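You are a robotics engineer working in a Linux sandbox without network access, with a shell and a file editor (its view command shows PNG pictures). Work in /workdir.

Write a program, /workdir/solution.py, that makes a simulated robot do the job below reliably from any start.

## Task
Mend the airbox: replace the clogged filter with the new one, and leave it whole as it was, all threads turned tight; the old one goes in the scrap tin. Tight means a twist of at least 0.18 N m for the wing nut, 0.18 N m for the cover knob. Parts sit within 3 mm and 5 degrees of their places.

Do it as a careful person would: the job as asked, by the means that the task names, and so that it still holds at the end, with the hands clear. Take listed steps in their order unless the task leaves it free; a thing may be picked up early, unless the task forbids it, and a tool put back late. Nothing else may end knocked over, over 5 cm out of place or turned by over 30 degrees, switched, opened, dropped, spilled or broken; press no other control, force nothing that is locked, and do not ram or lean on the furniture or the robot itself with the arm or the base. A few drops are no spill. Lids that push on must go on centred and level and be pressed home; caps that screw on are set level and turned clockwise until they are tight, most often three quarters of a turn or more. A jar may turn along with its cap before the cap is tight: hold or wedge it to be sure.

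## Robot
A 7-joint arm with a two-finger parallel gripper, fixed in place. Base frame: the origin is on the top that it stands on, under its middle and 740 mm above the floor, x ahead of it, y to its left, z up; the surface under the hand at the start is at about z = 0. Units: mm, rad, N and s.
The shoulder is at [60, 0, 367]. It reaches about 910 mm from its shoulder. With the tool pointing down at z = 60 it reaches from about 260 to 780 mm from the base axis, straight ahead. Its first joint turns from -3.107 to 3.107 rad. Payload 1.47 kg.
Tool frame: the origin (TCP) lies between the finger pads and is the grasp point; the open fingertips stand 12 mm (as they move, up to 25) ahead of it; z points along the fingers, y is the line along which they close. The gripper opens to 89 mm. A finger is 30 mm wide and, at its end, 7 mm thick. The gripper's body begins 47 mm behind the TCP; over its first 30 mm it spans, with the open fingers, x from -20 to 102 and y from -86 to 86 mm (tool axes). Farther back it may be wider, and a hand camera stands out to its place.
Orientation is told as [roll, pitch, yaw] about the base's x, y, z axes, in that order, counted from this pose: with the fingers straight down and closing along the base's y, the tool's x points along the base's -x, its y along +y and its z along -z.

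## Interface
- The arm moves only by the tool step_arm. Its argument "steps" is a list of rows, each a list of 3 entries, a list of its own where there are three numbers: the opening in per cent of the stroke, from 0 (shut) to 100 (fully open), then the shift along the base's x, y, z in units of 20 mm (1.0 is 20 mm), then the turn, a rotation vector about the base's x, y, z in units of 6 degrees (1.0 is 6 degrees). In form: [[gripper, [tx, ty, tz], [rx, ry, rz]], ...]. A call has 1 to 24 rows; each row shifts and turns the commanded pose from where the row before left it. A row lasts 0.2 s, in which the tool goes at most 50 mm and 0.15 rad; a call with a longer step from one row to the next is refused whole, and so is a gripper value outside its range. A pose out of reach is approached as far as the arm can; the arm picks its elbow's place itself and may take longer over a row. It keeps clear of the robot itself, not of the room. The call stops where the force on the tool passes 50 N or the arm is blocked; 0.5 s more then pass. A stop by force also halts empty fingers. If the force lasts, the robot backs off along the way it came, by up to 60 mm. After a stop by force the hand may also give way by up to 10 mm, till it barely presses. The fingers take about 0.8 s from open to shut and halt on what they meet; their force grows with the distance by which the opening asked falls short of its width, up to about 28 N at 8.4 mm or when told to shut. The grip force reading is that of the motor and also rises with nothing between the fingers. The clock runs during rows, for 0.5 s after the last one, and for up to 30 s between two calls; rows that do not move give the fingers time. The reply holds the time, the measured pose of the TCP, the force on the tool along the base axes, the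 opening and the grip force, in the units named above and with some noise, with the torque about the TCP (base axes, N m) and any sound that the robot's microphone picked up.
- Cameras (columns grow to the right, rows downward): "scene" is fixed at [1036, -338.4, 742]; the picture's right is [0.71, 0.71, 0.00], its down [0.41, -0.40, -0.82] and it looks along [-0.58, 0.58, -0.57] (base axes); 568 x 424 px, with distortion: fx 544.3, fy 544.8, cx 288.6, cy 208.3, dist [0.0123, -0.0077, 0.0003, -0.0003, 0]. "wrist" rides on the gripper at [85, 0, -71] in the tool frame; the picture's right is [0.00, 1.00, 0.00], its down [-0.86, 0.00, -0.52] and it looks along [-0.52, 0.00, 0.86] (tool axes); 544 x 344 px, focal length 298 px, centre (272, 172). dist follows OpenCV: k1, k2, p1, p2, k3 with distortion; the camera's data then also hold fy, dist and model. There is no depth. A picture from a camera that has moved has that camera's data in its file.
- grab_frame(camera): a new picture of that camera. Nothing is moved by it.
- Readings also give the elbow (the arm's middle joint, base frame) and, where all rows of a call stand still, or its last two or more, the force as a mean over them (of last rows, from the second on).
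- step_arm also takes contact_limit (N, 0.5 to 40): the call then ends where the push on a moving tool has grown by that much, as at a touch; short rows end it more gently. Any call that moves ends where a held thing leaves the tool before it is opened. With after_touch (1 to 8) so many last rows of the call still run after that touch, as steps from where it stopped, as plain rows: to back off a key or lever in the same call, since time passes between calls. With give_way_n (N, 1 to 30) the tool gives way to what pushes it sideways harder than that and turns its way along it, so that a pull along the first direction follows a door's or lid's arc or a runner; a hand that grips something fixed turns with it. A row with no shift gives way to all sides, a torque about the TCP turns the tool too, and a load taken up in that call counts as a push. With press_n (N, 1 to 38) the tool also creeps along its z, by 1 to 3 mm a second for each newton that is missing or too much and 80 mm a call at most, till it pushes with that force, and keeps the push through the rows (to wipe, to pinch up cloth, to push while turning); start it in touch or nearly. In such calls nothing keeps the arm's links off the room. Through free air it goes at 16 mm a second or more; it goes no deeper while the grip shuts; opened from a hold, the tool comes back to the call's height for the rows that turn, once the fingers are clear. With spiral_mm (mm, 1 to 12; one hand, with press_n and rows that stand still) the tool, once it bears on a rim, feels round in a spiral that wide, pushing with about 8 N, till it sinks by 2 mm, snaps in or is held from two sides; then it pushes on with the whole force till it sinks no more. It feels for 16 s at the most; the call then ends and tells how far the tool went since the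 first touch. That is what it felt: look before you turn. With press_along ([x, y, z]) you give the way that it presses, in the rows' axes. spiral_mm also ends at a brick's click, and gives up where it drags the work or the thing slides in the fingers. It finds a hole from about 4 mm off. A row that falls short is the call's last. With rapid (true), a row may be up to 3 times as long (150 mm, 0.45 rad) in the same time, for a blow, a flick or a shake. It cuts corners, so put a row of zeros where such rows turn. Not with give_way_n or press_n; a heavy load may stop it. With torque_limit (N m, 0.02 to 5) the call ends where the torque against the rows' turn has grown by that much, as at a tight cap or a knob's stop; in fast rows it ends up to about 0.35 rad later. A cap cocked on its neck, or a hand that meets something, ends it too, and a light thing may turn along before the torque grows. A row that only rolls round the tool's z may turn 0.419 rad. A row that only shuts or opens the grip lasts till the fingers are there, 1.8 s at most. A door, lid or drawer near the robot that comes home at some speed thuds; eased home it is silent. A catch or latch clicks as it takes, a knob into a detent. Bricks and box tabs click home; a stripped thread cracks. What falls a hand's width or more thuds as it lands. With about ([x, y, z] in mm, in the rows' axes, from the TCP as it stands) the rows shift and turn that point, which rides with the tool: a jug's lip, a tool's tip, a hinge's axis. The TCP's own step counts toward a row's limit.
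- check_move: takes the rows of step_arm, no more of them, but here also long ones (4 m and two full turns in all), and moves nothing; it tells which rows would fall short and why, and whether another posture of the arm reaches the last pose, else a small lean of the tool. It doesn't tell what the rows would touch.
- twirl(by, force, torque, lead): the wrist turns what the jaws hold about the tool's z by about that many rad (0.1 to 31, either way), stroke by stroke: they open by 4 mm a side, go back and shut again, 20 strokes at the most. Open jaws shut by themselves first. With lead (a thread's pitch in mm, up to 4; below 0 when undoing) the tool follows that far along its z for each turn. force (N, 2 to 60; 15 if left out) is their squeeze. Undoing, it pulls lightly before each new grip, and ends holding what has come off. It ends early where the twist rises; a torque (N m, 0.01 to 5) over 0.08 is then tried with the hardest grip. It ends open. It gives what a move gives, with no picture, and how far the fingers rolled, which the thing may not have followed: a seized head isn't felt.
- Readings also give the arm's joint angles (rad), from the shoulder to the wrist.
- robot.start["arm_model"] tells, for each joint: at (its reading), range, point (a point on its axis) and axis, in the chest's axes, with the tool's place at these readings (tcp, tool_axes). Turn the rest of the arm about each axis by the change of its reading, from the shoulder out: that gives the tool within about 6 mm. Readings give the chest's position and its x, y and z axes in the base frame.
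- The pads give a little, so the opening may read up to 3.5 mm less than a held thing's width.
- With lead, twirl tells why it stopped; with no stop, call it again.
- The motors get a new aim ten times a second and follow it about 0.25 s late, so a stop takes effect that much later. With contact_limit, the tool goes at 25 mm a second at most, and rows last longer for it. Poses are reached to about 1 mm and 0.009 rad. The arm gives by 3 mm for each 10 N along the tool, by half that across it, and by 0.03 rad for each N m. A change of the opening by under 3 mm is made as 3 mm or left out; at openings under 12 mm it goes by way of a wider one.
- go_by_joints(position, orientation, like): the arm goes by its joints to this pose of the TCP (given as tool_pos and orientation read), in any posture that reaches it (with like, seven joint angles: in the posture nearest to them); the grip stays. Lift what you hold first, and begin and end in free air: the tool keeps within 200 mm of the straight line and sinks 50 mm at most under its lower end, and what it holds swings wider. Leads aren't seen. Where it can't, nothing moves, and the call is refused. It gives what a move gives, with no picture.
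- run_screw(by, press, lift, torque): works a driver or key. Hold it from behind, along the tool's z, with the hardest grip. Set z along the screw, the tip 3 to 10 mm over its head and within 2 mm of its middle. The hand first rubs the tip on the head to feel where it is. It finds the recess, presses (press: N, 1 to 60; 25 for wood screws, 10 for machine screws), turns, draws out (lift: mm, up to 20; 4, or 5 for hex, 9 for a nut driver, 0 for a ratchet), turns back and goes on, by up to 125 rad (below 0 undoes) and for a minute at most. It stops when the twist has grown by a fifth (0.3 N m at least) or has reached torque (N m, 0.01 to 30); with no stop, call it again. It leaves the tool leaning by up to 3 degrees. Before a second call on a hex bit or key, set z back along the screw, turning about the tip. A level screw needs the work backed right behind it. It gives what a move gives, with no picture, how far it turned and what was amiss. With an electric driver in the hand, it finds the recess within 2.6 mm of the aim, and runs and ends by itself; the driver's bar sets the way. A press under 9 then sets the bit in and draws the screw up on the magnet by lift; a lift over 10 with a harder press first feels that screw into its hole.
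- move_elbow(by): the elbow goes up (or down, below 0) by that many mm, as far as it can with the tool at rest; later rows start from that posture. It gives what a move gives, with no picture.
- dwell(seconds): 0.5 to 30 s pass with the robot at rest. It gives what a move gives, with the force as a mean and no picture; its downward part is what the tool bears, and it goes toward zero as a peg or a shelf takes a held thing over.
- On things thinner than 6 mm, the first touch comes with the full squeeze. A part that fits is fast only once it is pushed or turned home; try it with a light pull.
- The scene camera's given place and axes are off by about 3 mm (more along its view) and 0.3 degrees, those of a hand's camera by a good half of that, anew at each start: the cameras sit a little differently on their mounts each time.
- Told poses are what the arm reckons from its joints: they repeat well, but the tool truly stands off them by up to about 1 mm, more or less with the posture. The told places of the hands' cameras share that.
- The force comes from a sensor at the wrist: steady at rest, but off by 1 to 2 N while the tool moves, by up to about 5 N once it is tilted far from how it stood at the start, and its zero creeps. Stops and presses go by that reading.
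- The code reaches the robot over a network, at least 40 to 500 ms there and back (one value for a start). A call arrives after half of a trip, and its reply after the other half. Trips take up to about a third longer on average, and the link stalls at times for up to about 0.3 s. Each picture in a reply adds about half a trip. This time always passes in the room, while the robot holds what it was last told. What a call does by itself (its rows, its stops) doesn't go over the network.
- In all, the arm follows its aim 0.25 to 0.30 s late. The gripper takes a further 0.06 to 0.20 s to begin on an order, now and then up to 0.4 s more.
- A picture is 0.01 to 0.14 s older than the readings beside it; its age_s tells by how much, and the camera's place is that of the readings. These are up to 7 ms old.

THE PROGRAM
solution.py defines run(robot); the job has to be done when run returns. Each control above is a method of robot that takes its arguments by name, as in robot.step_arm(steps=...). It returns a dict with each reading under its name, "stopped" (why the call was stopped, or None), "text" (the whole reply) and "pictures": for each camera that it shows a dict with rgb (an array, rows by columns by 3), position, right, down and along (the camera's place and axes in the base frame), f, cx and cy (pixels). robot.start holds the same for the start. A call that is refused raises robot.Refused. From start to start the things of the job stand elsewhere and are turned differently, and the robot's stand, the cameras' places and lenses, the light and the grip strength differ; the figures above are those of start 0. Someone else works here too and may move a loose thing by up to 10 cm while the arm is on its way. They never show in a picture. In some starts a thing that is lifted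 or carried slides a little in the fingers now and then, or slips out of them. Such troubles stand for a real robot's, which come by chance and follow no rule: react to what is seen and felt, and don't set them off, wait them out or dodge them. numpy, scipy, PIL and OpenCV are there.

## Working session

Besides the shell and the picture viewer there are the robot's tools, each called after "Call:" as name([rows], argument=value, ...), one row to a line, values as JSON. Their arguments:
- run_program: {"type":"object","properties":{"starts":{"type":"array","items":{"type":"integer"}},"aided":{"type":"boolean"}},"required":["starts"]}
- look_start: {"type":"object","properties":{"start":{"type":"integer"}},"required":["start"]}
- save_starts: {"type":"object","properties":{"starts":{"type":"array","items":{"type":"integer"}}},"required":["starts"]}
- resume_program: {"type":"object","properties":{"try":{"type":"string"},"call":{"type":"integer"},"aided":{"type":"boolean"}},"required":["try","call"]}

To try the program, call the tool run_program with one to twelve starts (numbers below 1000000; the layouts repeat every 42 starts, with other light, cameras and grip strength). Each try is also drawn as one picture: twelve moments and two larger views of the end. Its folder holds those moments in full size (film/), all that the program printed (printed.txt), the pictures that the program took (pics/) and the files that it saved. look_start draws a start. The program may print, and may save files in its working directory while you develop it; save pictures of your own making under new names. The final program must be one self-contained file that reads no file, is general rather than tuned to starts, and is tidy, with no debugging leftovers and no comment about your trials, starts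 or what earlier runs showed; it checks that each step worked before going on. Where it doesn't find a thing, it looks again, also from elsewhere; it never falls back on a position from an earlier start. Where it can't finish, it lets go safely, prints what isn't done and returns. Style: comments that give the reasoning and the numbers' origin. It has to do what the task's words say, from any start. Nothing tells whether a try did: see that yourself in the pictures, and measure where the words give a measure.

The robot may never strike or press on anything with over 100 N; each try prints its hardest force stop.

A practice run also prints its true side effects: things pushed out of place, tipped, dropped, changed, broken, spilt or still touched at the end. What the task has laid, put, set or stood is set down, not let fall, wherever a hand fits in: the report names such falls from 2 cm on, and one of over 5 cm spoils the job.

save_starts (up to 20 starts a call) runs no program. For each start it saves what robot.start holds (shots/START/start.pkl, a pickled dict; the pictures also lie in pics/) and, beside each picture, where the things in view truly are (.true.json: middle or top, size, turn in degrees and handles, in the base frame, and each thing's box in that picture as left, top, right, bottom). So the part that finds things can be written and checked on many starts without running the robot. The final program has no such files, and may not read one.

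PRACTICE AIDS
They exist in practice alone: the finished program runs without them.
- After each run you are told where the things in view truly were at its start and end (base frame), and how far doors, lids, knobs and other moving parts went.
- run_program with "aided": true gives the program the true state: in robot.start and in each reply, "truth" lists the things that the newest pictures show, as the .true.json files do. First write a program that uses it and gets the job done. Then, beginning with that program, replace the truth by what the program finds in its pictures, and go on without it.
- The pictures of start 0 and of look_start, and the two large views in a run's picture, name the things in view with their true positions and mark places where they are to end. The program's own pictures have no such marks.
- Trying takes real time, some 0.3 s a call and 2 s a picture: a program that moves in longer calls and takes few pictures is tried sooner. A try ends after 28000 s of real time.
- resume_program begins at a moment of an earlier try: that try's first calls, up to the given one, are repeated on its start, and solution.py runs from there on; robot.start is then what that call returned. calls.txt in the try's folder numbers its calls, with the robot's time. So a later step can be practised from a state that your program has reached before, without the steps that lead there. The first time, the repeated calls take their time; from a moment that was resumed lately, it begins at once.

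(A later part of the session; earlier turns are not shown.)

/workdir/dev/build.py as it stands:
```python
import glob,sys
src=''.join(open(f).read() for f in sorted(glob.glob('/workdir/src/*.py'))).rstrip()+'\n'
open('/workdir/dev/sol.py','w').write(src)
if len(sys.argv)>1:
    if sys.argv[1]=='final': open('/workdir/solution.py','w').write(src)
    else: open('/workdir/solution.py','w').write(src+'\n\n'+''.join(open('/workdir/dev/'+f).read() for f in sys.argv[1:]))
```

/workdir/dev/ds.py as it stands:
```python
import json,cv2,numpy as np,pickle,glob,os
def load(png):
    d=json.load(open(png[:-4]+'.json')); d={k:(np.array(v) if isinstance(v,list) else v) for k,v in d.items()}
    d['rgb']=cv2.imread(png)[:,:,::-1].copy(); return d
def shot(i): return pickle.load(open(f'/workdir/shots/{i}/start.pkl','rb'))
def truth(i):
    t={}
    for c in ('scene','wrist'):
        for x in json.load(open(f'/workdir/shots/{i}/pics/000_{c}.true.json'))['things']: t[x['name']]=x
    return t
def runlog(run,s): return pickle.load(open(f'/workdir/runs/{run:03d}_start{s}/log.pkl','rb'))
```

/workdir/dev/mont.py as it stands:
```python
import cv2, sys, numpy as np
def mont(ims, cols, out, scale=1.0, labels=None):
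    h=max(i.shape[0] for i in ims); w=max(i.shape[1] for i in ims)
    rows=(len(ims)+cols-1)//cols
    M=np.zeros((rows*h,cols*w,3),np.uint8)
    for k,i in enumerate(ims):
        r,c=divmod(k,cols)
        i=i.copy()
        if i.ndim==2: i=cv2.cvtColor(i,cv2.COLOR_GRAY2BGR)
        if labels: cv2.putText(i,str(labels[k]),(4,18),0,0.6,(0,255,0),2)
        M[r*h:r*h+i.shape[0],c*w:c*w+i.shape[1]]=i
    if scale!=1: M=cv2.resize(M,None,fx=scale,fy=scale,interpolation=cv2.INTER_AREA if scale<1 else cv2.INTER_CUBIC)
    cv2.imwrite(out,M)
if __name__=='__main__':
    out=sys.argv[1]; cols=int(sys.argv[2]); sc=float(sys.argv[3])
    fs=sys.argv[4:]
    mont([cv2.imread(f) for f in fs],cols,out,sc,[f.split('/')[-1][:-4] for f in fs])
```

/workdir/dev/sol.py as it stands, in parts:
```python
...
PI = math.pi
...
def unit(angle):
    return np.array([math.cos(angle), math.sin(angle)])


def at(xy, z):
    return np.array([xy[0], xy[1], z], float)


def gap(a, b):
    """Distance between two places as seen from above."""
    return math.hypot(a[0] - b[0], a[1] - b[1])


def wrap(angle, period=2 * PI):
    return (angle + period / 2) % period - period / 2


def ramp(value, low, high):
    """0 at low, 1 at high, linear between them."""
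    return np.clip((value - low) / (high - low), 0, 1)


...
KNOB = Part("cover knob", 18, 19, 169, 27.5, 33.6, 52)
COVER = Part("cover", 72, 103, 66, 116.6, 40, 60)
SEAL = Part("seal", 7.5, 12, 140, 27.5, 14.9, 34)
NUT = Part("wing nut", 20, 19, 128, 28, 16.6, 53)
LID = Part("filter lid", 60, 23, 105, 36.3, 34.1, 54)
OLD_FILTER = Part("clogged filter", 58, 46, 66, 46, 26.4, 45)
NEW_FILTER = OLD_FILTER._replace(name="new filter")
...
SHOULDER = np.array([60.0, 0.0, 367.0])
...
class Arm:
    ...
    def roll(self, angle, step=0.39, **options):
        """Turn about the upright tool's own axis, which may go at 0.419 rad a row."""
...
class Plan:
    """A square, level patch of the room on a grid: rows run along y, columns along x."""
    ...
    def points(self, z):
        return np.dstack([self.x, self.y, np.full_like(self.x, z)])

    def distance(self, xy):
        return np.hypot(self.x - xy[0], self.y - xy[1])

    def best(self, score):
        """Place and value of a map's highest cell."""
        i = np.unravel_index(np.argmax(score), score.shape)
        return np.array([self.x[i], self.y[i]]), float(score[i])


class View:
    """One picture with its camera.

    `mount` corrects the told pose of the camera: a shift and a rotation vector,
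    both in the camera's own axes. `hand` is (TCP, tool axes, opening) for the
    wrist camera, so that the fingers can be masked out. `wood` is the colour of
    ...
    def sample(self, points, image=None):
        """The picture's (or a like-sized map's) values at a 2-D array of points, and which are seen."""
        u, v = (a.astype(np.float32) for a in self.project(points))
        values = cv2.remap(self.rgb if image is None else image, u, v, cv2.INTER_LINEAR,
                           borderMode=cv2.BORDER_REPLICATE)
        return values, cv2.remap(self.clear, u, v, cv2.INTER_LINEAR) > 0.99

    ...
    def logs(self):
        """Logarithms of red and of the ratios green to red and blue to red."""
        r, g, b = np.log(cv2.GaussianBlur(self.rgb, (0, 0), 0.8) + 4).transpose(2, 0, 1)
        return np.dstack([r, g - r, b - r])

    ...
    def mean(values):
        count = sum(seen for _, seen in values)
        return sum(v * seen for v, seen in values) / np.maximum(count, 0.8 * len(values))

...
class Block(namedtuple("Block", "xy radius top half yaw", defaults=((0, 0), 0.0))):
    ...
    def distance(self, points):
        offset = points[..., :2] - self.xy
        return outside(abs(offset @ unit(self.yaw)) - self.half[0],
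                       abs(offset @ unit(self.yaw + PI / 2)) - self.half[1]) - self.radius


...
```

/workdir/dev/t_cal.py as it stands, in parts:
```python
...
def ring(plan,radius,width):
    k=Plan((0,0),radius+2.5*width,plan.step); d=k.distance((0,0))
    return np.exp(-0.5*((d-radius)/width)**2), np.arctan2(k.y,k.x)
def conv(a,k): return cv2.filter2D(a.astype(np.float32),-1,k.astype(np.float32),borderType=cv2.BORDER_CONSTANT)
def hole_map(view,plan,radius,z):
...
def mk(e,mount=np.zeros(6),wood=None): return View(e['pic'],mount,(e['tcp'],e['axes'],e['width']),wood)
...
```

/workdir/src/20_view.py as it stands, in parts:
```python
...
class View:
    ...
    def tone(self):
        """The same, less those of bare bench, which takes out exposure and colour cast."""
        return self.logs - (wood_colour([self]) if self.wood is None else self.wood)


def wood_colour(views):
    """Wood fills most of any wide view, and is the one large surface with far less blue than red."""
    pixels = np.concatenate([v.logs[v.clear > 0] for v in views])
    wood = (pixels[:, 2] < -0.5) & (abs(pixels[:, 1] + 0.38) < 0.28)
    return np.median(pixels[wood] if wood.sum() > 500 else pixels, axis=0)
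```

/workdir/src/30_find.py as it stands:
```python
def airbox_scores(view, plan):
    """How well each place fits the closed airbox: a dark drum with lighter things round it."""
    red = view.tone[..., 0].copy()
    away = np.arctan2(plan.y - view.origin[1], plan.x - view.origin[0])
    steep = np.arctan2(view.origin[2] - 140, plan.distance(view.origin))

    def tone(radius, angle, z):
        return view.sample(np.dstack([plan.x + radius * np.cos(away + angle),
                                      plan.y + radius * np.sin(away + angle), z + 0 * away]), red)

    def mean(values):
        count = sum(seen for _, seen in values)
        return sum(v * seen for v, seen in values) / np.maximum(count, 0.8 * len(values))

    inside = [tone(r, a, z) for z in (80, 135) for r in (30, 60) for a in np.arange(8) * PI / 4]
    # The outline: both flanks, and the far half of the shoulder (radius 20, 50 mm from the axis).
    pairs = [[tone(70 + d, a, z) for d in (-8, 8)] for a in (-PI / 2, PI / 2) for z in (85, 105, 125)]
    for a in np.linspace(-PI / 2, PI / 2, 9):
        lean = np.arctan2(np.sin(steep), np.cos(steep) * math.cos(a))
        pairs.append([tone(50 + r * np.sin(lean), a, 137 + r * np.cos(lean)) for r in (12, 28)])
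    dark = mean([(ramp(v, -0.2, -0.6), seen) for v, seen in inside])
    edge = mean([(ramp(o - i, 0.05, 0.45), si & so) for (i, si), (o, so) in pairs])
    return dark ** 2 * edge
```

```bash
cd /workdir/dev && cat > t_feat.py <<'E'
from t_cal import *
CAL=pickle.load(open('cal.pkl','rb'))
TN={'cover knob':KNOB,'airbox cover':COVER,'stud seal':SEAL,'wing nut':NUT,'filter lid':LID,'new filter':NEW_FILTER,'clogged filter':OLD_FILTER}
def cases(tags,part=None):
    for f,(p,wood) in CAL.items():
        if '019' in f: continue
        L=pickle.load(open(f,'rb')); T0=[x for e in L for x in e['truth'] if x['name']=='cover knob'][0]['centre']
        for e in L:
            for x in e['truth']:
                P=TN.get(x['name'])
                if P and (part is None or P is part) and any(e['tag']==t+' '+P.name for t in tags):
                    yield f.split('/')[3],e,P,x,mk(e,p[:6],wood),p[6:8]-T0[:2]
def rim_map(view,plan,radius,z,width=0.8):
    tone,seen=view.sample(plan.points(z),view.logs)
    slope=(cv2.Sobel(tone,cv2.CV_32F,1,0)+1j*cv2.Sobel(tone,cv2.CV_32F,0,1))/(8*plan.step)
    edge=(slope**2).sum(axis=2); seen=cv2.erode(seen.astype(np.uint8),np.ones((3,3)))
    edge=edge/(abs(edge)+0.06**2)*seen
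    w,a=ring(plan,radius,width); w/=w.sum()
    return (conv(edge.real,w*np.cos(2*a))+conv(edge.imag,w*np.sin(2*a)))/np.maximum(conv(seen,w),0.5)
if __name__=='__main__':
  for P,z,hr in ((KNOB,19,3.3),(COVER,103,3.7),(SEAL,12,3.3),(NUT,12,3.2),(LID,23,4.3)):
    ims=[]
    for tag in ('far','look','pre','lifted','over stud'):
        for n,(name,e,_,x,v,off) in enumerate(cases([tag],P)):
            if n>=8: break
            plan=Plan(np.array(x['centre'][:2])+off,24,0.5); im,seen=v.sample(plan.points(x['centre'][2]-P.height/2+z))
            im=255*(im/255)**0.6; im[~seen]*=0.5; ims.append(im[::-1,:,::-1].astype('u1'))
        while len(ims)%8: ims.append(0*ims[0])
    from mont import mont
    mont(ims,8,f'/tmp/{P.name[-4:]}.png')
  a=[cv2.imread(f'/tmp/{n}.png') for n in ('knob','over','seal',' nut',' lid')]
  cv2.imwrite('/tmp/a.png',np.vstack([np.hstack(a[:2]),np.hstack(a[2:4]),np.hstack([a[4],0*a[4]])]))
E
time python3 t_feat.py
```

```text
real	0m3.211s
user	0m1.914s
sys	0m1.476s
```

View /tmp/a.png

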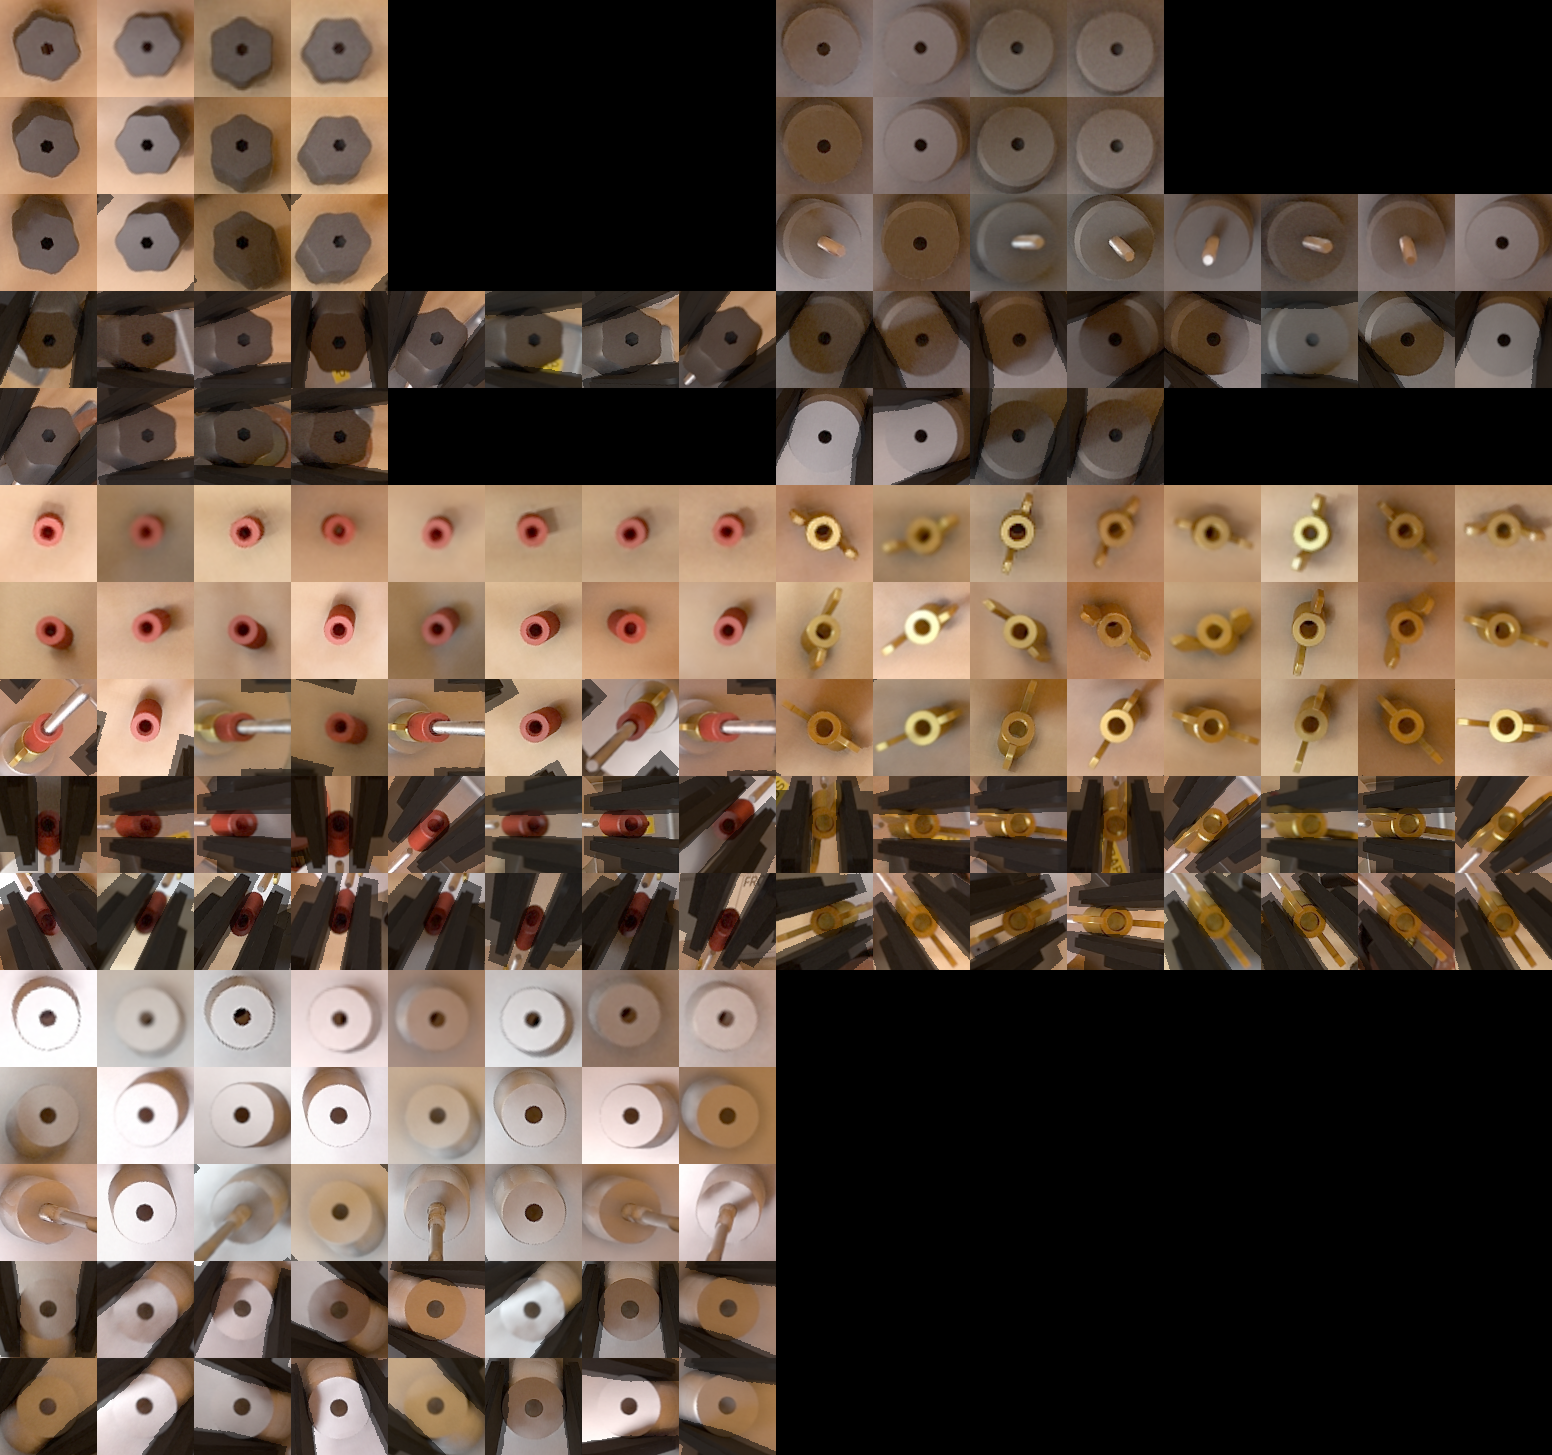

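```bash
cd /workdir/dev && cat > t_f2.py <<'E'
from t_feat import *
# best radius / height of each circle
for P,circ in ((KNOB,[(3.3,19)]),(COVER,[(3.7,103),(20,103)]),(SEAL,[(3.3,12),(7.5,12)]),(NUT,[(3.8,12),(8.5,12)]),(LID,[(4.3,23),(17,23),(60,7),(60,9),(60,11)]),(NEW_FILTER,[(35,46),(58,46)])):
    for r,z in circ:
        rs=r+np.arange(-2,2.1,0.5); acc=[]
        for name,e,_,x,v,off in list(cases(['look'],P))[:8]:
            c=np.array(x['centre'][:2])+off; plan=Plan(c,r+9,0.5); near=plan.distance(c)<2.5
            if r>50 and P is LID:
                p2=Plan(c,12,0.25); c,_=p2.best(rim_map(v,p2,4.3,23)); plan=Plan(c,r+9,0.5); near=plan.distance(c)<0.3
            acc.append([rim_map(v,plan,q,z,0.5)[near].max() for q in rs])
        print(P.name,r,z,np.round(np.mean(acc,0),2))
E
time python3 t_f2.py
```

```text
cover knob 3.3 19 [0.64 0.82 0.92 0.94 0.92 0.81 0.57 0.34 0.26]
cover 3.7 103 [0.74 0.87 0.95 0.97 0.93 0.77 0.5  0.34 0.26]
cover 20 103 [0.61 0.64 0.71 0.76 0.73 0.6  0.53 0.5  0.45]
seal 3.3 12 [0.85 0.91 0.95 0.97 0.97 0.96 0.91 0.81 0.78]
seal 7.5 12 [0.79 0.79 0.83 0.9  0.89 0.81 0.67 0.56 0.49]
wing nut 3.8 12 [0.52 0.61 0.71 0.82 0.91 0.92 0.88 0.78 0.71]
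wing nut 8.5 12 [0.75 0.71 0.74 0.81 0.78 0.67 0.51 0.42 0.39]
filter lid 4.3 23 [0.79 0.9  0.96 0.98 0.97 0.9  0.7  0.43 0.32]
filter lid 17 23 [0.61 0.67 0.63 0.55 0.48 0.44 0.38 0.33 0.29]
filter lid 60 7 [0.02 0.08 0.2  0.36 0.54 0.68 0.76 0.78 0.75]
filter lid 60 9 [0.09 0.22 0.41 0.62 0.77 0.83 0.79 0.71 0.61]
filter lid 60 11 [0.34 0.45 0.57 0.66 0.7  0.68 0.61 0.52 0.44]
new filter 35 46 [0.75 0.87 0.93 0.96 0.96 0.95 0.94 0.9  0.84]
new filter 58 46 [0.6  0.78 0.89 0.93 0.93 0.89 0.8  0.7  0.59]
real	0m9.368s
user	0m8.638s
sys	0m0.904s
```

```bash
cd /workdir/dev && cat > t_f3.py <<'E'
from t_feat import *
def ringmean(v,c,r,z):
    a=np.arange(24)*PI/12; pts=np.array([[at(c+r*unit(t),z) for t in a]]); t,s=v.sample(pts,v.tone); return np.median(t[s],0) if s.any() else np.full(3,np.nan)
for P,rs,hole in ((KNOB,[(9,19),(26,0)],(3.3,19)),(COVER,[(12,103),(40,88)],(3.5,103)),(SEAL,[(5.3,12)],(3.2,12)),(NUT,[(6,12)],(4,12)),(LID,[(10,23),(40,9)],(4.1,23)),(NEW_FILTER,[(46,46)],None)):
  for tags in (['far'],['look'],['lifted','over stud']):
    A=[];H=[]
    for name,e,_,x,v,off in cases(tags,P):
        c=np.array(x['centre'][:2])+off; f=x['centre'][2]-P.height/2
        if hole:
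            plan=Plan(c,12,0.5); mn,me=hole_map(v,plan,hole[0],f+hole[1]); c,h=plan.best(mn-9*(plan.distance(c)>2.5)); H.append(h)
        A.append(np.concatenate([ringmean(v,c,r,f+z) for r,z in rs]))
    A=np.array(A); print(P.name,tags[0],len(A),' '.join(f'{a:.2f}..{b:.2f}' for a,b in zip(np.nanmin(A,0),np.nanmax(A,0))),'hole',H and f'{min(H):.2f}..{max(H):.2f}')
E
time python3 t_f3.py
```

```text
cover knob far 4 -1.02..-0.69 0.12..0.23 0.43..0.62 -0.18..0.05 -0.09..0.07 -0.13..0.12 hole 0.82..0.96
cover knob look 4 -1.13..-0.54 0.06..0.27 0.26..0.68 -0.28..0.13 -0.09..0.11 -0.14..0.29 hole 1.30..1.89
cover knob lifted 20 -1.53..-1.19 -0.18..0.09 -0.31..0.38 -1.38..-0.88 -0.04..0.22 0.03..0.59 hole 0.93..1.57
cover far 4 -0.98..-0.71 0.09..0.20 0.32..0.55 -0.79..-0.70 0.12..0.17 0.36..0.49 hole 0.98..1.19
cover look 4 -1.15..-0.69 -0.10..0.21 -0.30..0.57 -1.02..-0.72 -0.01..0.16 0.14..0.48 hole 1.18..1.65
cover lifted 20 -1.53..-0.40 -0.15..0.28 -0.49..0.69 -1.01..-0.55 0.09..0.24 0.30..0.61 hole 0.75..2.36
seal far 9 -0.38..0.18 -0.72..-0.49 -0.62..-0.22 hole 0.68..1.39
seal look 12 -0.32..0.19 -0.88..-0.39 -0.86..-0.07 hole 1.17..1.75
seal lifted 24 -2.06..0.02 -1.01..0.07 -1.00..0.17 hole 0.00..0.00
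wing nut far 9 -0.30..0.49 -0.18..0.28 -0.89..0.21 hole 0.77..1.60
wing nut look 12 -0.43..0.53 -0.30..0.39 -1.85..0.48 hole 0.83..1.52
wing nut lifted 26 -0.92..-0.42 -0.39..-0.17 -1.77..-0.94 hole -0.00..-0.00
filter lid far 9 -0.22..0.34 -0.00..0.36 0.17..0.77 -0.27..0.27 0.01..0.33 0.20..0.75 hole 0.88..1.66
filter lid look 12 -0.21..0.36 -0.14..0.37 -0.38..0.81 -0.27..0.32 -0.12..0.34 -0.25..0.80 hole 1.03..1.73
filter lid lifted 26 -0.70..0.22 -0.16..0.32 -0.46..0.76 -0.55..-0.04 -0.06..0.26 -0.00..0.69 hole 0.66..1.39
new filter far 10 -0.08..0.29 -0.73..-0.46 -1.18..-0.35 hole []
new filter look 14 -0.21..0.19 -0.79..-0.49 -1.42..-0.40 hole []
new filter lifted 12 -0.49..0.12 -0.77..-0.17 -1.47..0.08 hole []
real	0m3.414s
user	0m2.213s
sys	0m1.375s
```

```bash
cd /workdir && python3 - <<'E'
import re
s=open('src/20_view.py').read()
s=s.replace('''    def best(self, score):
        """Place and value of a map's highest cell."""
        i = np.unravel_index(np.argmax(score), score.shape)
        return np.array([self.x[i], self.y[i]]), float(score[i])
''','''    def best(self, score):
        """Place and value of a map's highest cell."""
        i = np.unravel_index(np.argmax(score), score.shape)
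        return np.array([self.x[i], self.y[i]]), float(score[i])

    def ring(self, radius, width):
        """Weights round a circle, adding up to 1, and the direction of each from the middle."""
        patch = Plan((0, 0), radius + 2.5 * width, self.step)
        weights = np.exp(-0.5 * ((patch.distance((0, 0)) - radius) / width) ** 2)
        return weights / weights.sum(), np.arctan2(patch.y, patch.x)
''')
open('src/20_view.py','w').write(s)
s=open('src/30_find.py').read()
s='''# ---------------------------------------------------------------- finding things

RED, GREEN = 0, 1
# Seen from above, the parts are level circles: (radius, height), the hole first.
CIRCLES = {KNOB: [(3.2, 19)], COVER: [(3.5, 103), (19.7, 103)], SEAL: [(3.2, 12), (7.3, 12)],
           NUT: [(4, 12), (8.3, 12)], LID: [(4.1, 23), (60.3, 9)],
           OLD_FILTER: [(35, 46), (58, 46)], NEW_FILTER: [(35, 46), (58, 46)]}
# Tones along other circles: (radius, height, channel, a value that fails, a value that passes).
# The metal parts mirror the room, so little can be asked of their colour.
TINTS = {KNOB: [(9, 19, RED, -0.25, -0.5), (27, 0, RED, -0.9, -0.6)],
         COVER: [(12, 103, RED, -0.2, -0.45), (40, 88, RED, -0.2, -0.45)],
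         SEAL: [(5.3, 12, GREEN, -0.15, -0.35)],
         NUT: [(6, 12, GREEN, -0.5, -0.35), (6, 12, RED, -0.8, -0.55)],
         LID: [(40, 9, RED, -0.9, -0.6)],
         OLD_FILTER: [], NEW_FILTER: [(46, 46, GREEN, -0.2, -0.4)]}


def convolve(image, kernel):
    return cv2.filter2D(np.float32(image), -1, np.float32(kernel), borderType=cv2.BORDER_CONSTANT)


def rim_map(view, plan, radius, z, knee=0.06):
    """For each place, the share of a level circle round it that lies on an edge running its way.

    An edge's direction is doubled, so that it counts whichever side is the darker.
    Edges steeper than `knee`, in tone for each mm, count fully.
    """
    tone, seen = view.sample(plan.points(z), view.logs)
    seen = cv2.erode(np.uint8(seen), np.ones((3, 3)))
    slope = (cv2.Sobel(tone, cv2.CV_32F, 1, 0) + 1j * cv2.Sobel(tone, cv2.CV_32F, 0, 1)) / (8 * plan.step)
    edge = (slope ** 2).sum(axis=2)
    edge *= seen / (abs(edge) + knee ** 2)
    weights, angle = plan.ring(radius, max(0.5, 0.7 * plan.step))
    along = convolve(edge.real, weights * np.cos(2 * angle)) + convolve(edge.imag, weights * np.sin(2 * angle))
    return along / np.maximum(convolve(seen, weights), 0.5)


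def hole_map(view, plan, radius, z):
    """For each place, how much darker it is than the darkest side of a circle just outside the radius."""
    red, seen = view.sample(plan.points(z), view.logs[..., RED].copy())
    weights, angle = plan.ring(radius + 2, 0.7)
    sides = [weights * np.maximum(np.cos(angle - k * PI / 3) - 0.5, 0) for k in range(6)]
    around = np.min([convolve(red, side / side.sum()) for side in sides], axis=0)
    return (around - convolve(red, plan.ring(0, radius / 2.5)[0])) * (convolve(seen, weights) > 0.99)


def part_scores(view, plan, part, floor=0):
    """How well each place fits a part that stands upright on a floor, from 0 to 1."""
    score = 1
    for radius, z in CIRCLES[part]:
        score = score * ramp(rim_map(view, plan, radius, floor + z), 0.15, 0.65)
        if radius < 5:
            score = score * ramp(hole_map(view, plan, radius, floor + z), 0.2, 0.7)
    for radius, z, channel, fails, passes in TINTS[part]:
        tone, seen = view.sample(plan.points(floor + z), view.tone[..., channel].copy())
        weights, _ = plan.ring(radius, plan.step)
        share = convolve(ramp(tone, fails, passes) * seen, weights) / np.maximum(convolve(seen, weights), 0.5)
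        score = score * ramp(share, 0.3, 0.8)
    return score


def centre_of(view, part, xy, floor, reach=3):
    """The middle of a part that is within reach of xy, to a fraction of a mm, and how well it fits."""
    plan = Plan(xy, CIRCLES[part][-1][0] + reach + 3, 0.4)
    fit = np.mean([rim_map(view, plan, radius, floor + z, 0.15) for radius, z in CIRCLES[part]], axis=0)
    fit *= plan.distance(xy) < reach
    weights = np.maximum(fit - 0.9 * fit.max(), 0) + 1e-12
    return np.array([np.average(line, weights=weights) for line in (plan.x, plan.y)]), float(fit.max())


'''+s
open('src/30_find.py','w').write(s)
E
python3 dev/build.py; cd dev; cat > t_f4.py <<'E'
from t_feat import *
import sol
for P in (KNOB,COVER,SEAL,NUT,LID,NEW_FILTER):
  for tag in ('far','look','pre'):
    R=[];E=[];t=time.time()
    for name,e,_,x,v,off in cases([tag],P):
        if x['centre'][2]>P.height/2+3: continue
        c=np.array(x['centre'][:2])+off
        plan=Plan(c,170,1); sc=part_scores(v,plan,P); near=plan.distance(c)<6
        xy,a=plan.best(sc*near); b=(sc*(plan.distance(c)>10)).max(); xy,fit=centre_of(v,P,xy,0)
        R.append((a,b,fit)); E.append(xy-c)
    R=np.array(R); E=np.array(E)
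    print(P.name,tag,len(R),'true',np.round(np.sort(R[:,0])[:3],2),'false',np.round(np.sort(R[:,1])[-3:],2),'fit min %.2f'%R[:,2].min(),'err max %.1f'%np.linalg.norm(E,axis=1).max(),'t %.2f'%((time.time()-t)/len(R)))
E
python3 t_f4.py
```

```text
cover knob far 4 true [1. 1. 1.] false [0.   0.03 0.06] fit min 0.81 err max 1.0 t 0.10
cover knob look 4 true [1. 1. 1.] false [0.   0.   0.14] fit min 0.84 err max 1.1 t 0.09
cover knob pre 4 true [0.99 1.   1.  ] false [0.   0.03 0.08] fit min 0.81 err max 1.0 t 0.09
cover far 4 true [0.6  0.99 1.  ] false [0. 0. 0.] fit min 0.55 err max 1.0 t 0.11
cover look 4 true [0.65 1.   1.  ] false [0.   0.   0.01] fit min 0.55 err max 1.1 t 0.11
cover pre 4 true [0.65 0.85 0.89] false [0.   0.02 0.02] fit min 0.54 err max 0.8 t 0.12
seal far 9 true [1. 1. 1.] false [0.   0.   0.51] fit min 0.74 err max 1.3 t 0.09
seal look 12 true [1. 1. 1.] false [0.05 0.52 0.75] fit min 0.83 err max 1.4 t 0.09
seal pre 9 true [1. 1. 1.] false [0.04 0.05 0.06] fit min 0.83 err max 0.8 t 0.09
wing nut far 9 true [0.92 0.97 0.99] false [0.37 0.46 0.56] fit min 0.62 err max 1.5 t 0.12
wing nut look 12 true [0.92 0.95 0.96] false [0.37 0.45 0.48] fit min 0.65 err max 1.6 t 0.12
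wing nut pre 9 true [0.82 0.92 1.  ] false [0.16 0.22 0.59] fit min 0.68 err max 1.3 t 0.11
filter lid far 9 true [1. 1. 1.] false [0. 0. 0.] fit min 0.55 err max 1.8 t 0.14
filter lid look 12 true [0.89 1.   1.  ] false [0. 0. 0.] fit min 0.63 err max 1.0 t 0.14
filter lid pre 9 true [1. 1. 1.] false [0. 0. 0.] fit min 0.64 err max 0.7 t 0.15
new filter far 10 true [1. 1. 1.] false [0.11 0.16 0.19] fit min 0.78 err max 2.0 t 0.10
new filter look 14 true [1. 1. 1.] false [0.1  0.13 0.13] fit min 0.77 err max 2.1 t 0.10
new filter pre 10 true [1. 1. 1.] false [0.05 0.05 0.06] fit min 0.66 err max 2.2 t 0.11
```

```bash
cd /workdir/dev && cat > t_f5.py <<'E'
from t_feat import *
from mont import mont
ims=[];lab=[]
for f,(p,wood) in CAL.items():
    if '021' not in f: continue
    L=pickle.load(open(f,'rb'))
    for e in L:
        if not e['tag'].split()[0] in('far','look','bare','high'): continue
        v=mk(e,p[:6],wood); plan=Plan(e['tcp'],200,1)
        for P in (SEAL,NUT,KNOB):
            sc=part_scores(v,plan,P)
            for x in e['truth']:
                if TN.get(x['name']) is P and x['centre'][2]<20: sc*=plan.distance(x['centre'])>10
            xy,s=plan.best(sc)
            if s>0.5:
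                im,_=v.sample(Plan(xy,30,0.5).points(12)); ims.append((255*(im/255)**0.7)[::-1,:,::-1].astype('u1')); lab.append(f'{P.name[-4:]} {s:.2f}')
print(len(ims)); o=np.argsort(lab)[::-1][::max(1,len(ims)//48)]
mont([ims[i] for i in o],12,'/tmp/a.png',1,[lab[i] for i in o])
E
time python3 t_f5.py
```

```text
34
real	0m49.188s
user	0m48.418s
sys	0m3.196s
```

View /tmp/a.png

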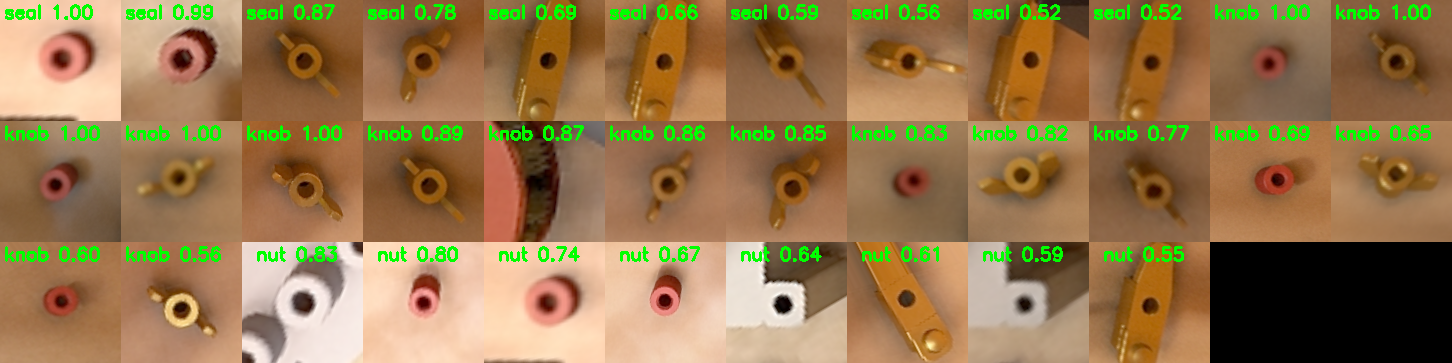

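```bash
cd /workdir/dev && cat > t_f3.py <<'E'
from t_feat import *
def ringmean(v,c,r,z):
    a=np.arange(24)*PI/12; pts=np.array([[at(c+r*unit(t),z) for t in a]]); t,s=v.sample(pts,v.tone); return np.median(t[s],0) if s.any() else np.full(3,np.nan)
for P,rs in ((KNOB,[(12,19)]),(SEAL,[(5.3,12)]),(NUT,[(6,12)]),(LID,[(40,9)]),(NEW_FILTER,[(46,46)]),(OLD_FILTER,[(46,46)])):
  for tags in (['far','look','pre'],['lifted','over stud']):
    A=[]
    for name,e,_,x,v,off in cases(tags,P):
        c=np.array(x['centre'][:2])+off; f=x['centre'][2]-P.height/2
        A.append(np.concatenate([ringmean(v,c,r,f+z) for r,z in rs]))
    A=np.array(A); print(P.name,tags[0],len(A),'red %.2f..%.2f'%(np.nanmin(A[:,0]),np.nanmax(A[:,0])),*['k%.2f: %.2f..%.2f'%(k,np.nanmin(A[:,1]-k*A[:,2]),np.nanmax(A[:,1]-k*A[:,2])) for k in (0.25,0.35,0.45)])
E
python3 t_f3.py
```

```text
cover knob far 12 red -1.23..-0.53 k0.25: -0.04..0.10 k0.35: -0.04..0.03 k0.45: -0.08..-0.03
cover knob lifted 20 red -1.57..-1.22 k0.25: -0.11..-0.00 k0.35: -0.08..-0.02 k0.45: -0.09..0.01
seal far 41 red -0.77..0.18 k0.25: -0.72..-0.35 k0.35: -0.60..-0.35 k0.45: -0.51..-0.35
seal lifted 24 red -1.87..-0.61 k0.25: -0.77..-0.24 k0.35: -0.69..-0.25 k0.45: -0.60..-0.27
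wing nut far 30 red -0.43..0.53 k0.25: 0.02..0.26 k0.35: 0.10..0.37 k0.45: 0.15..0.56
wing nut lifted 26 red -0.74..-0.38 k0.25: 0.02..0.18 k0.35: 0.17..0.38 k0.45: 0.28..0.58
filter lid far 40 red -0.30..0.32 k0.25: -0.06..0.15 k0.35: -0.07..0.07 k0.45: -0.08..0.01
filter lid lifted 26 red -0.55..-0.02 k0.25: -0.07..0.09 k0.35: -0.07..0.02 k0.45: -0.09..-0.04
new filter far 34 red -0.33..0.30 k0.25: -0.46..-0.32 k0.35: -0.37..-0.24 k0.45: -0.31..-0.07
new filter lifted 12 red -0.49..0.12 k0.25: -0.41..-0.19 k0.35: -0.34..-0.20 k0.45: -0.30..-0.06
clogged filter far 10 red -0.93..-0.49 k0.25: -0.29..-0.08 k0.35: -0.21..-0.11 k0.45: -0.17..-0.09
clogged filter lifted 14 red -0.86..-0.29 k0.25: -0.23..0.02 k0.35: -0.20..-0.02 k0.45: -0.18..-0.00
```

```bash
cd /workdir && python3 - <<'E'
s=open('src/20_view.py').read()
s=s.replace('''        return self.logs - (wood_colour([self]) if self.wood is None else self.wood)
''','''        return self.logs - (wood_colour([self]) if self.wood is None else self.wood)

    @cached_property
    def shades(self):
        """Brightness, and a hue that is 0 for wood and greys, above 0 for yellow and below for red."""
        return {"light": self.tone[..., 0].copy(), "hue": self.tone[..., 1] - 0.35 * self.tone[..., 2]}
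''')
open('src/20_view.py','w').write(s)
s=open('src/30_find.py').read()
a=s.index('# Tones along other'); b=s.index('def convolve')
s=s[:a]+'''# Shades along other circles: (radius, height, shade, a value that fails, a value that passes).
TINTS = {KNOB: [(12, 19, "light", -0.25, -0.5), (27, 0, "light", -0.9, -0.6), (9, 19, "hue", 0.25, 0.12)],
         COVER: [(12, 103, "light", -0.2, -0.45), (40, 88, "light", -0.2, -0.45)],
         SEAL: [(5.3, 12, "hue", -0.12, -0.3)],
         NUT: [(6, 12, "hue", 0.02, 0.1)],
         LID: [(40, 9, "light", -0.9, -0.6)],
         OLD_FILTER: [(46, 46, "light", -0.05, -0.25)],
         NEW_FILTER: [(46, 46, "hue", -0.1, -0.22), (46, 46, "light", -0.75, -0.45)]}


'''+s[b:]
s=s.replace('RED, GREEN = 0, 1\n','').replace('view.logs[..., RED].copy()','view.shades["light"]')
s=s.replace('for radius, z, channel, fails, passes in','for radius, z, shade, fails, passes in').replace('view.tone[..., channel].copy()','view.shades[shade]')
s=s.replace('red = view.tone[..., 0].copy()\n','red = view.shades["light"]\n')
s=s.replace('''def airbox_scores(''','''def wing_scores(view, xy, floor):
    """For each degree of yaw, how much brass lies where the nut's wings then would."""
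    yaws = np.radians(np.arange(180))
    ways = np.c_[np.cos(yaws), np.sin(yaws), 0 * yaws]
    hue, seen = view.sample(np.array([at(xy, floor + z) + side * radius * ways for side in (-1, 1)
                                      for radius, z in ((12, 12), (14, 14), (16, 15), (18, 17))]), view.shades["hue"])
    brass = (ramp(hue, 0.03, 0.2) * seen).mean(axis=0)
    return np.mean([np.roll(brass, k) for k in range(-4, 5)], axis=0)


def airbox_scores(''')
open('src/30_find.py','w').write(s)
E
python3 dev/build.py; cd dev; python3 t_f4.py; cat > t_w.py <<'E'
from t_feat import *
for tag in ('wings','far wing nut','look wing nut','pre wing nut','released wing nut','pre seal','lifted seal','released seal','over stud seal'):
    R=[]
    for f,(p,wood) in CAL.items():
        if '019' in f: continue
        L=pickle.load(open(f,'rb')); T0=[x for e in L for x in e['truth'] if x['name']=='cover knob'][0]['centre']
        for e in L:
            x=[x for x in e['truth'] if x['name']=='wing nut']
            if e['tag']!=tag or not x: continue
            x=x[0]; v=mk(e,p[:6],wood); c=np.array(x['centre'][:2])+p[6:8]-T0[:2]
            if gap(c,e['tcp'])>20: continue
            sc=wing_scores(v,c,x['centre'][2]-9.5); k=np.argmax(sc)
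            R.append((wrap(k-x['yaw'],180),sc[k],np.roll(sc,-k)[25:-25].max()))
    R=np.array(R); print(tag,len(R),'err',np.sort(R[:,0]).astype(int)[[0,1,-2,-1]],'score min %.2f'%R[:,1].min(),'margin min',np.round(np.sort(R[:,1]-R[:,2])[:3],2))
E
python3 t_w.py
```

```text
cover knob far 4 true [1. 1. 1.] false [0.   0.03 0.06] fit min 0.81 err max 1.0 t 0.12
cover knob look 4 true [1. 1. 1.] false [0.   0.   0.11] fit min 0.84 err max 1.1 t 0.11
cover knob pre 4 true [0.99 1.   1.  ] false [0.   0.03 0.08] fit min 0.81 err max 1.0 t 0.11
cover far 4 true [0.6  0.99 1.  ] false [0. 0. 0.] fit min 0.55 err max 1.0 t 0.12
cover look 4 true [0.65 1.   1.  ] false [0.   0.   0.01] fit min 0.55 err max 1.1 t 0.12
cover pre 4 true [0.65 0.85 0.89] false [0.   0.02 0.02] fit min 0.54 err max 0.8 t 0.13
seal far 9 true [1. 1. 1.] false [0. 0. 0.] fit min 0.74 err max 1.3 t 0.09
seal look 12 true [1. 1. 1.] false [0.01 0.02 0.02] fit min 0.83 err max 1.4 t 0.09
seal pre 9 true [1. 1. 1.] false [0.02 0.03 0.03] fit min 0.83 err max 0.8 t 0.10
wing nut far 9 true [0.92 0.97 0.99] false [0.37 0.43 0.56] fit min 0.62 err max 1.5 t 0.11
wing nut look 12 true [0.92 0.95 0.96] false [0.37 0.45 0.48] fit min 0.65 err max 1.6 t 0.10
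wing nut pre 9 true [0.82 0.92 1.  ] false [0.01 0.16 0.22] fit min 0.68 err max 1.3 t 0.11
filter lid far 9 true [1. 1. 1.] false [0. 0. 0.] fit min 0.55 err max 1.8 t 0.15
filter lid look 12 true [0.89 1.   1.  ] false [0. 0. 0.] fit min 0.63 err max 1.0 t 0.14
filter lid pre 9 true [1. 1. 1.] false [0. 0. 0.] fit min 0.64 err max 0.7 t 0.15
new filter far 10 true [1. 1. 1.] false [0.1 0.1 0.1] fit min 0.78 err max 2.0 t 0.12
new filter look 14 true [1. 1. 1.] false [0.05 0.06 0.06] fit min 0.77 err max 2.1 t 0.12
new filter pre 10 true [1. 1. 1.] false [0.03 0.03 0.04] fit min 0.66 err max 2.2 t 0.12
wings 15 err [-1 -1  3  4] score min 0.36 margin min [0.16 0.16 0.19]
far wing nut 9 err [-8 -4  1  1] score min 0.27 margin min [0.22 0.27 0.29]
look wing nut 12 err [-2 -2  3  4] score min 0.64 margin min [0.33 0.45 0.46]
pre wing nut 9 err [-3 -2  2  2] score min 0.60 margin min [0.38 0.45 0.53]
released wing nut 26 err [-4 -3  2  3] score min 0.40 margin min [0.08 0.1  0.25]
pre seal 11 err [-3 -2  0  3] score min 0.37 margin min [0.22 0.23 0.23]
lifted seal 15 err [-3 -3  3 14] score min 0.28 margin min [0.15 0.23 0.25]
released seal 4 err [-3 -1  0  1] score min 0.32 margin min [0.16 0.18 0.19]
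over stud seal 9 err [-4 -4  1  2] score min 0.40 margin min [0.18 0.25 0.27]
```

```bash
cd /workdir/dev && cat > t_box.py <<'E'
from ds import *; from sol import *; import time
R0=np.diag([-1.,1,-1])
for i in range(30):
    s=shot(i); T=truth(i)['cover knob']['centre']
    plan=Plan([60,0],800,10); t=time.time()
    out=[]; S=[]
    for c in ('scene','wrist'):
        v=View(s['pictures'][c],hand=(np.array(s['tool_pos']),R0,s['width']) if c=='wrist' else None)
        sc=airbox_scores(v,plan)*(plan.distance([60,0])>250); S.append(sc.copy())
        xy,b=plan.best(sc); sc[plan.distance(xy)<100]=0
        out.append(f"{c[0]} {gap(xy,T):.0f} {b:.2f} {plan.best(sc)[1]:.2f}")
    p=np.array(s['tool_pos'])
    print(i,*out,'hand r%.0f az%.1f z%.0f q7 %.1f box r%.0f az%.1f'%(gap(p,SHOULDER),math.atan2(p[1],p[0]-60),p[2],s['joint angles'][6],gap(T,SHOULDER),math.atan2(T[1],T[0]-60)),sep=' | ')
E
python3 t_box.py
```

```text
0 | s 10 1.00 0.60 | w 0 0.80 0.30 | hand r336 az0.4 z386 q7 -2.4 box r484 az0.5
1 | s 10 0.80 0.36 | w 22 0.65 0.16 | hand r389 az-1.4 z432 q7 1.7 box r671 az-1.2
2 | s 14 0.85 0.44 | w 135 0.28 0.22 | hand r351 az-0.4 z385 q7 2.2 box r484 az0.5
3 | s 0 0.70 0.29 | w 54 0.35 0.18 | hand r378 az-0.2 z409 q7 -2.7 box r510 az0.6
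4 | s 45 0.72 0.39 | w 0 0.69 0.28 | hand r377 az1.2 z446 q7 -1.9 box r441 az0.6
5 | s 10 0.79 0.26 | w 0 0.63 0.21 | hand r347 az0.1 z403 q7 -2.5 box r470 az0.7
6 | s 0 0.99 0.40 | w 539 0.12 0.08 | hand r382 az-0.6 z382 q7 2.5 box r578 az-1.2
7 | s 10 0.67 0.54 | w 840 0.06 0.02 | hand r336 az0.5 z387 q7 -2.4 box r521 az1.4
8 | s 10 0.75 0.46 | w 50 0.73 0.32 | hand r455 az1.1 z434 q7 -2.0 box r484 az0.5
9 | s 10 0.76 0.56 | w 0 0.74 0.25 | hand r420 az0.6 z451 q7 -2.5 box r470 az0.7
10 | s 9 0.72 0.40 | w 1 0.61 0.20 | hand r491 az1.7 z375 q7 -1.5 box r510 az1.5
11 | s 911 0.80 0.76 | w 10 0.40 0.27 | hand r378 az-0.0 z434 q7 -2.6 box r400 az0.6
12 | s 0 1.00 0.42 | w 0 0.64 0.15 | hand r499 az1.0 z455 q7 -2.1 box r400 az0.6
13 | s 14 0.94 0.49 | w 10 0.59 0.30 | hand r481 az0.5 z385 q7 -2.6 box r470 az0.7
14 | s 0 0.78 0.40 | w 0 0.72 0.26 | hand r429 az0.6 z453 q7 -2.5 box r432 az0.7
15 | s 1 1.00 0.65 | w 162 0.30 0.18 | hand r497 az1.0 z439 q7 -2.2 box r608 az1.3
16 | s 0 0.80 0.36 | w 51 0.69 0.35 | hand r347 az1.1 z424 q7 -2.1 box r470 az0.7
17 | s 14 0.89 0.66 | w 0 0.64 0.23 | hand r438 az1.2 z436 q7 -2.0 box r510 az0.6
18 | s 14 0.84 0.28 | w 539 0.16 0.10 | hand r415 az-0.7 z382 q7 2.4 box r578 az-1.2
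19 | s 10 0.78 0.41 | w 0 0.67 0.55 | hand r393 az0.5 z427 q7 -2.4 box r470 az0.7
20 | s 10 0.80 0.40 | w 10 0.64 0.24 | hand r377 az1.2 z451 q7 -1.9 box r396 az0.8
21 | s 9 0.97 0.44 | w 5 0.89 0.46 | hand r332 az0.2 z441 q7 -2.4 box r419 az-0.2
22 | s 14 0.79 0.39 | w 10 0.66 0.21 | hand r332 az-0.1 z366 q7 -2.4 box r484 az0.5
23 | s 0 1.00 0.37 | w 10 0.60 0.35 | hand r415 az0.7 z398 q7 -2.5 box r400 az0.6
24 | s 14 1.00 0.60 | w 178 0.21 0.18 | hand r406 az-0.3 z381 q7 2.7 box r484 az0.5
25 | s 10 0.85 0.54 | w 85 0.39 0.39 | hand r392 az1.2 z376 q7 -2.0 box r590 az1.4
26 | s 10 1.00 0.40 | w 163 0.25 0.17 | hand r387 az0.7 z447 q7 -2.4 box r521 az1.4
27 | s 10 0.86 0.39 | w 4 0.70 0.52 | hand r331 az0.1 z411 q7 -2.4 box r349 az-0.2
28 | s 14 0.95 0.41 | w 0 0.75 0.26 | hand r443 az1.1 z425 q7 -2.0 box r400 az0.6
29 | s 10 0.62 0.41 | w 10 0.41 0.29 | hand r369 az0.1 z409 q7 -2.5 box r400 az0.6
```

```bash
cd /workdir/dev && cat > t_h.py <<'E'
from t_feat import *
import collections
ST=collections.defaultdict(list)
for f,(p,wood) in CAL.items():
    if '019' in f: continue
    L=pickle.load(open(f,'rb')); T0=[x for e in L for x in e['truth'] if x['name']=='cover knob'][0]['centre']; off=p[6:8]-T0[:2]
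    ref={}
    for e in L:
        w=e['tag'].split()
        if w[0] not in('grasped','lifted','carried','over'): continue
        name=' '.join(w[2:] if w[0]=='over' else w[1:]); X=[x for x in e['truth'] if x['name'] in TN and TN[x['name']].name==name]
        if not X: continue
        x=X[0]; P=TN[x['name']]; v=mk(e,p[:6],wood); c=np.array(x['centre'])
        tool=(c-e['tcp'])@e['axes']; fl=c[2]-P.height/2
        xy,fit=centre_of(v,P,c[:2]+off,fl,4); seen=(at(xy,c[2])-e['tcp'])@e['axes']
        if w[0]=='grasped' or name not in ref or (w[0]=='lifted' and P in(KNOB,NUT)): ref[name]=(tool,seen)
        d=tool-ref[name][0]; ST[name,w[0]].append((fit,gap(xy,c[:2]+off),*(seen-ref[name][1])[:2],*seen[:2],x['tilt']))
        if np.linalg.norm(d)>2.5 or x['tilt']>2: print(f.split('/')[3],e['tag'],np.round(d,1),'tilt',x['tilt'])
for k,A in ST.items():
    A=np.array(A); print(k,len(A),'fit min %.2f med %.2f'%(A[:,0].min(),np.median(A[:,0])),'err %.1f'%A[:,1].max(),'drift sd',np.round(A[:,2:4].std(0),2),'abs mean',np.round(abs(A[:,4:6]).mean(0),1))
E
python3 t_h.py
```

```text
020_start11 lifted filter lid [-0.1 -1.1  6.5] tilt 0
020_start11 carried filter lid [ 0.2 -1.1  5.9] tilt 0
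021_start12 over stud filter lid [-0.1 -0.5  5.1] tilt 0
021_start5 lifted clogged filter [-0.5  0.5  4.2] tilt 5
021_start5 carried clogged filter [-0.7  0.7  4.1] tilt 5
('cover knob', 'lifted') 16 fit min 0.77 med 0.83 err 1.9 drift sd [0. 0.] abs mean [0.9 0.6]
('cover knob', 'carried') 16 fit min 0.79 med 0.87 err 1.6 drift sd [0.72 0.82] abs mean [0.6 0.5]
('cover', 'grasped') 20 fit min 0.24 med 0.34 err 2.0 drift sd [0. 0.] abs mean [1.7 0.4]
('cover', 'lifted') 16 fit min 0.39 med 0.48 err 1.8 drift sd [0.69 0.26] abs mean [1.7 0.5]
('cover', 'carried') 15 fit min 0.46 med 0.51 err 2.5 drift sd [0.8  0.27] abs mean [1.7 0.4]
('seal', 'grasped') 27 fit min 0.12 med 0.26 err 3.7 drift sd [0. 0.] abs mean [0.9 1.1]
('seal', 'lifted') 15 fit min 0.54 med 0.58 err 1.1 drift sd [0.75 1.2 ] abs mean [1.1 0.6]
('seal', 'carried') 15 fit min 0.51 med 0.64 err 2.0 drift sd [1.   1.49] abs mean [1.1 0.9]
('wing nut', 'lifted') 14 fit min 0.33 med 0.46 err 1.4 drift sd [0. 0.] abs mean [0.6 0.8]
('wing nut', 'carried') 14 fit min 0.36 med 0.49 err 1.7 drift sd [0.86 0.97] abs mean [0.8 0.7]
('filter lid', 'grasped') 26 fit min 0.33 med 0.56 err 1.6 drift sd [0. 0.] abs mean [1.1 0.6]
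('filter lid', 'lifted') 14 fit min 0.59 med 0.74 err 0.8 drift sd [0.33 0.3 ] abs mean [0.9 0.5]
('filter lid', 'carried') 14 fit min 0.53 med 0.71 err 1.2 drift sd [0.42 0.31] abs mean [0.7 0.5]
('clogged filter', 'grasped') 14 fit min 0.32 med 0.46 err 2.0 drift sd [0. 0.] abs mean [ 5.8 43.6]
('clogged filter', 'lifted') 14 fit min 0.17 med 0.47 err 2.8 drift sd [0.69 0.8 ] abs mean [ 5.9 43.4]
('clogged filter', 'carried') 14 fit min 0.18 med 0.42 err 3.6 drift sd [0.87 0.99] abs mean [ 6.1 43.5]
('new filter', 'grasped') 14 fit min 0.14 med 0.45 err 3.1 drift sd [0. 0.] abs mean [ 8.1 48.6]
('new filter', 'over') 12 fit min 0.40 med 0.46 err 2.7 drift sd [0.92 1.23] abs mean [ 6.6 44. ]
('filter lid', 'over') 12 fit min 0.60 med 0.73 err 0.8 drift sd [0.41 0.34] abs mean [0.8 0.6]
('wing nut', 'grasped') 12 fit min 0.50 med 0.58 err 1.2 drift sd [0. 0.] abs mean [1.2 0.6]
('wing nut', 'over') 12 fit min 0.47 med 0.56 err 1.0 drift sd [0.95 0.92] abs mean [0.8 0.6]
('seal', 'over') 9 fit min 0.31 med 0.49 err 1.8 drift sd [1.1  0.86] abs mean [0.9 0.7]
('cover', 'over') 4 fit min 0.45 med 0.47 err 0.8 drift sd [1.1  0.21] abs mean [0.4 0.6]
('cover knob', 'grasped') 4 fit min 0.81 med 0.84 err 1.2 drift sd [0. 0.] abs mean [0.7 0.7]
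('cover knob', 'over') 4 fit min 0.80 med 0.83 err 1.2 drift sd [0.26 1.32] abs mean [1.2 0.6]
```

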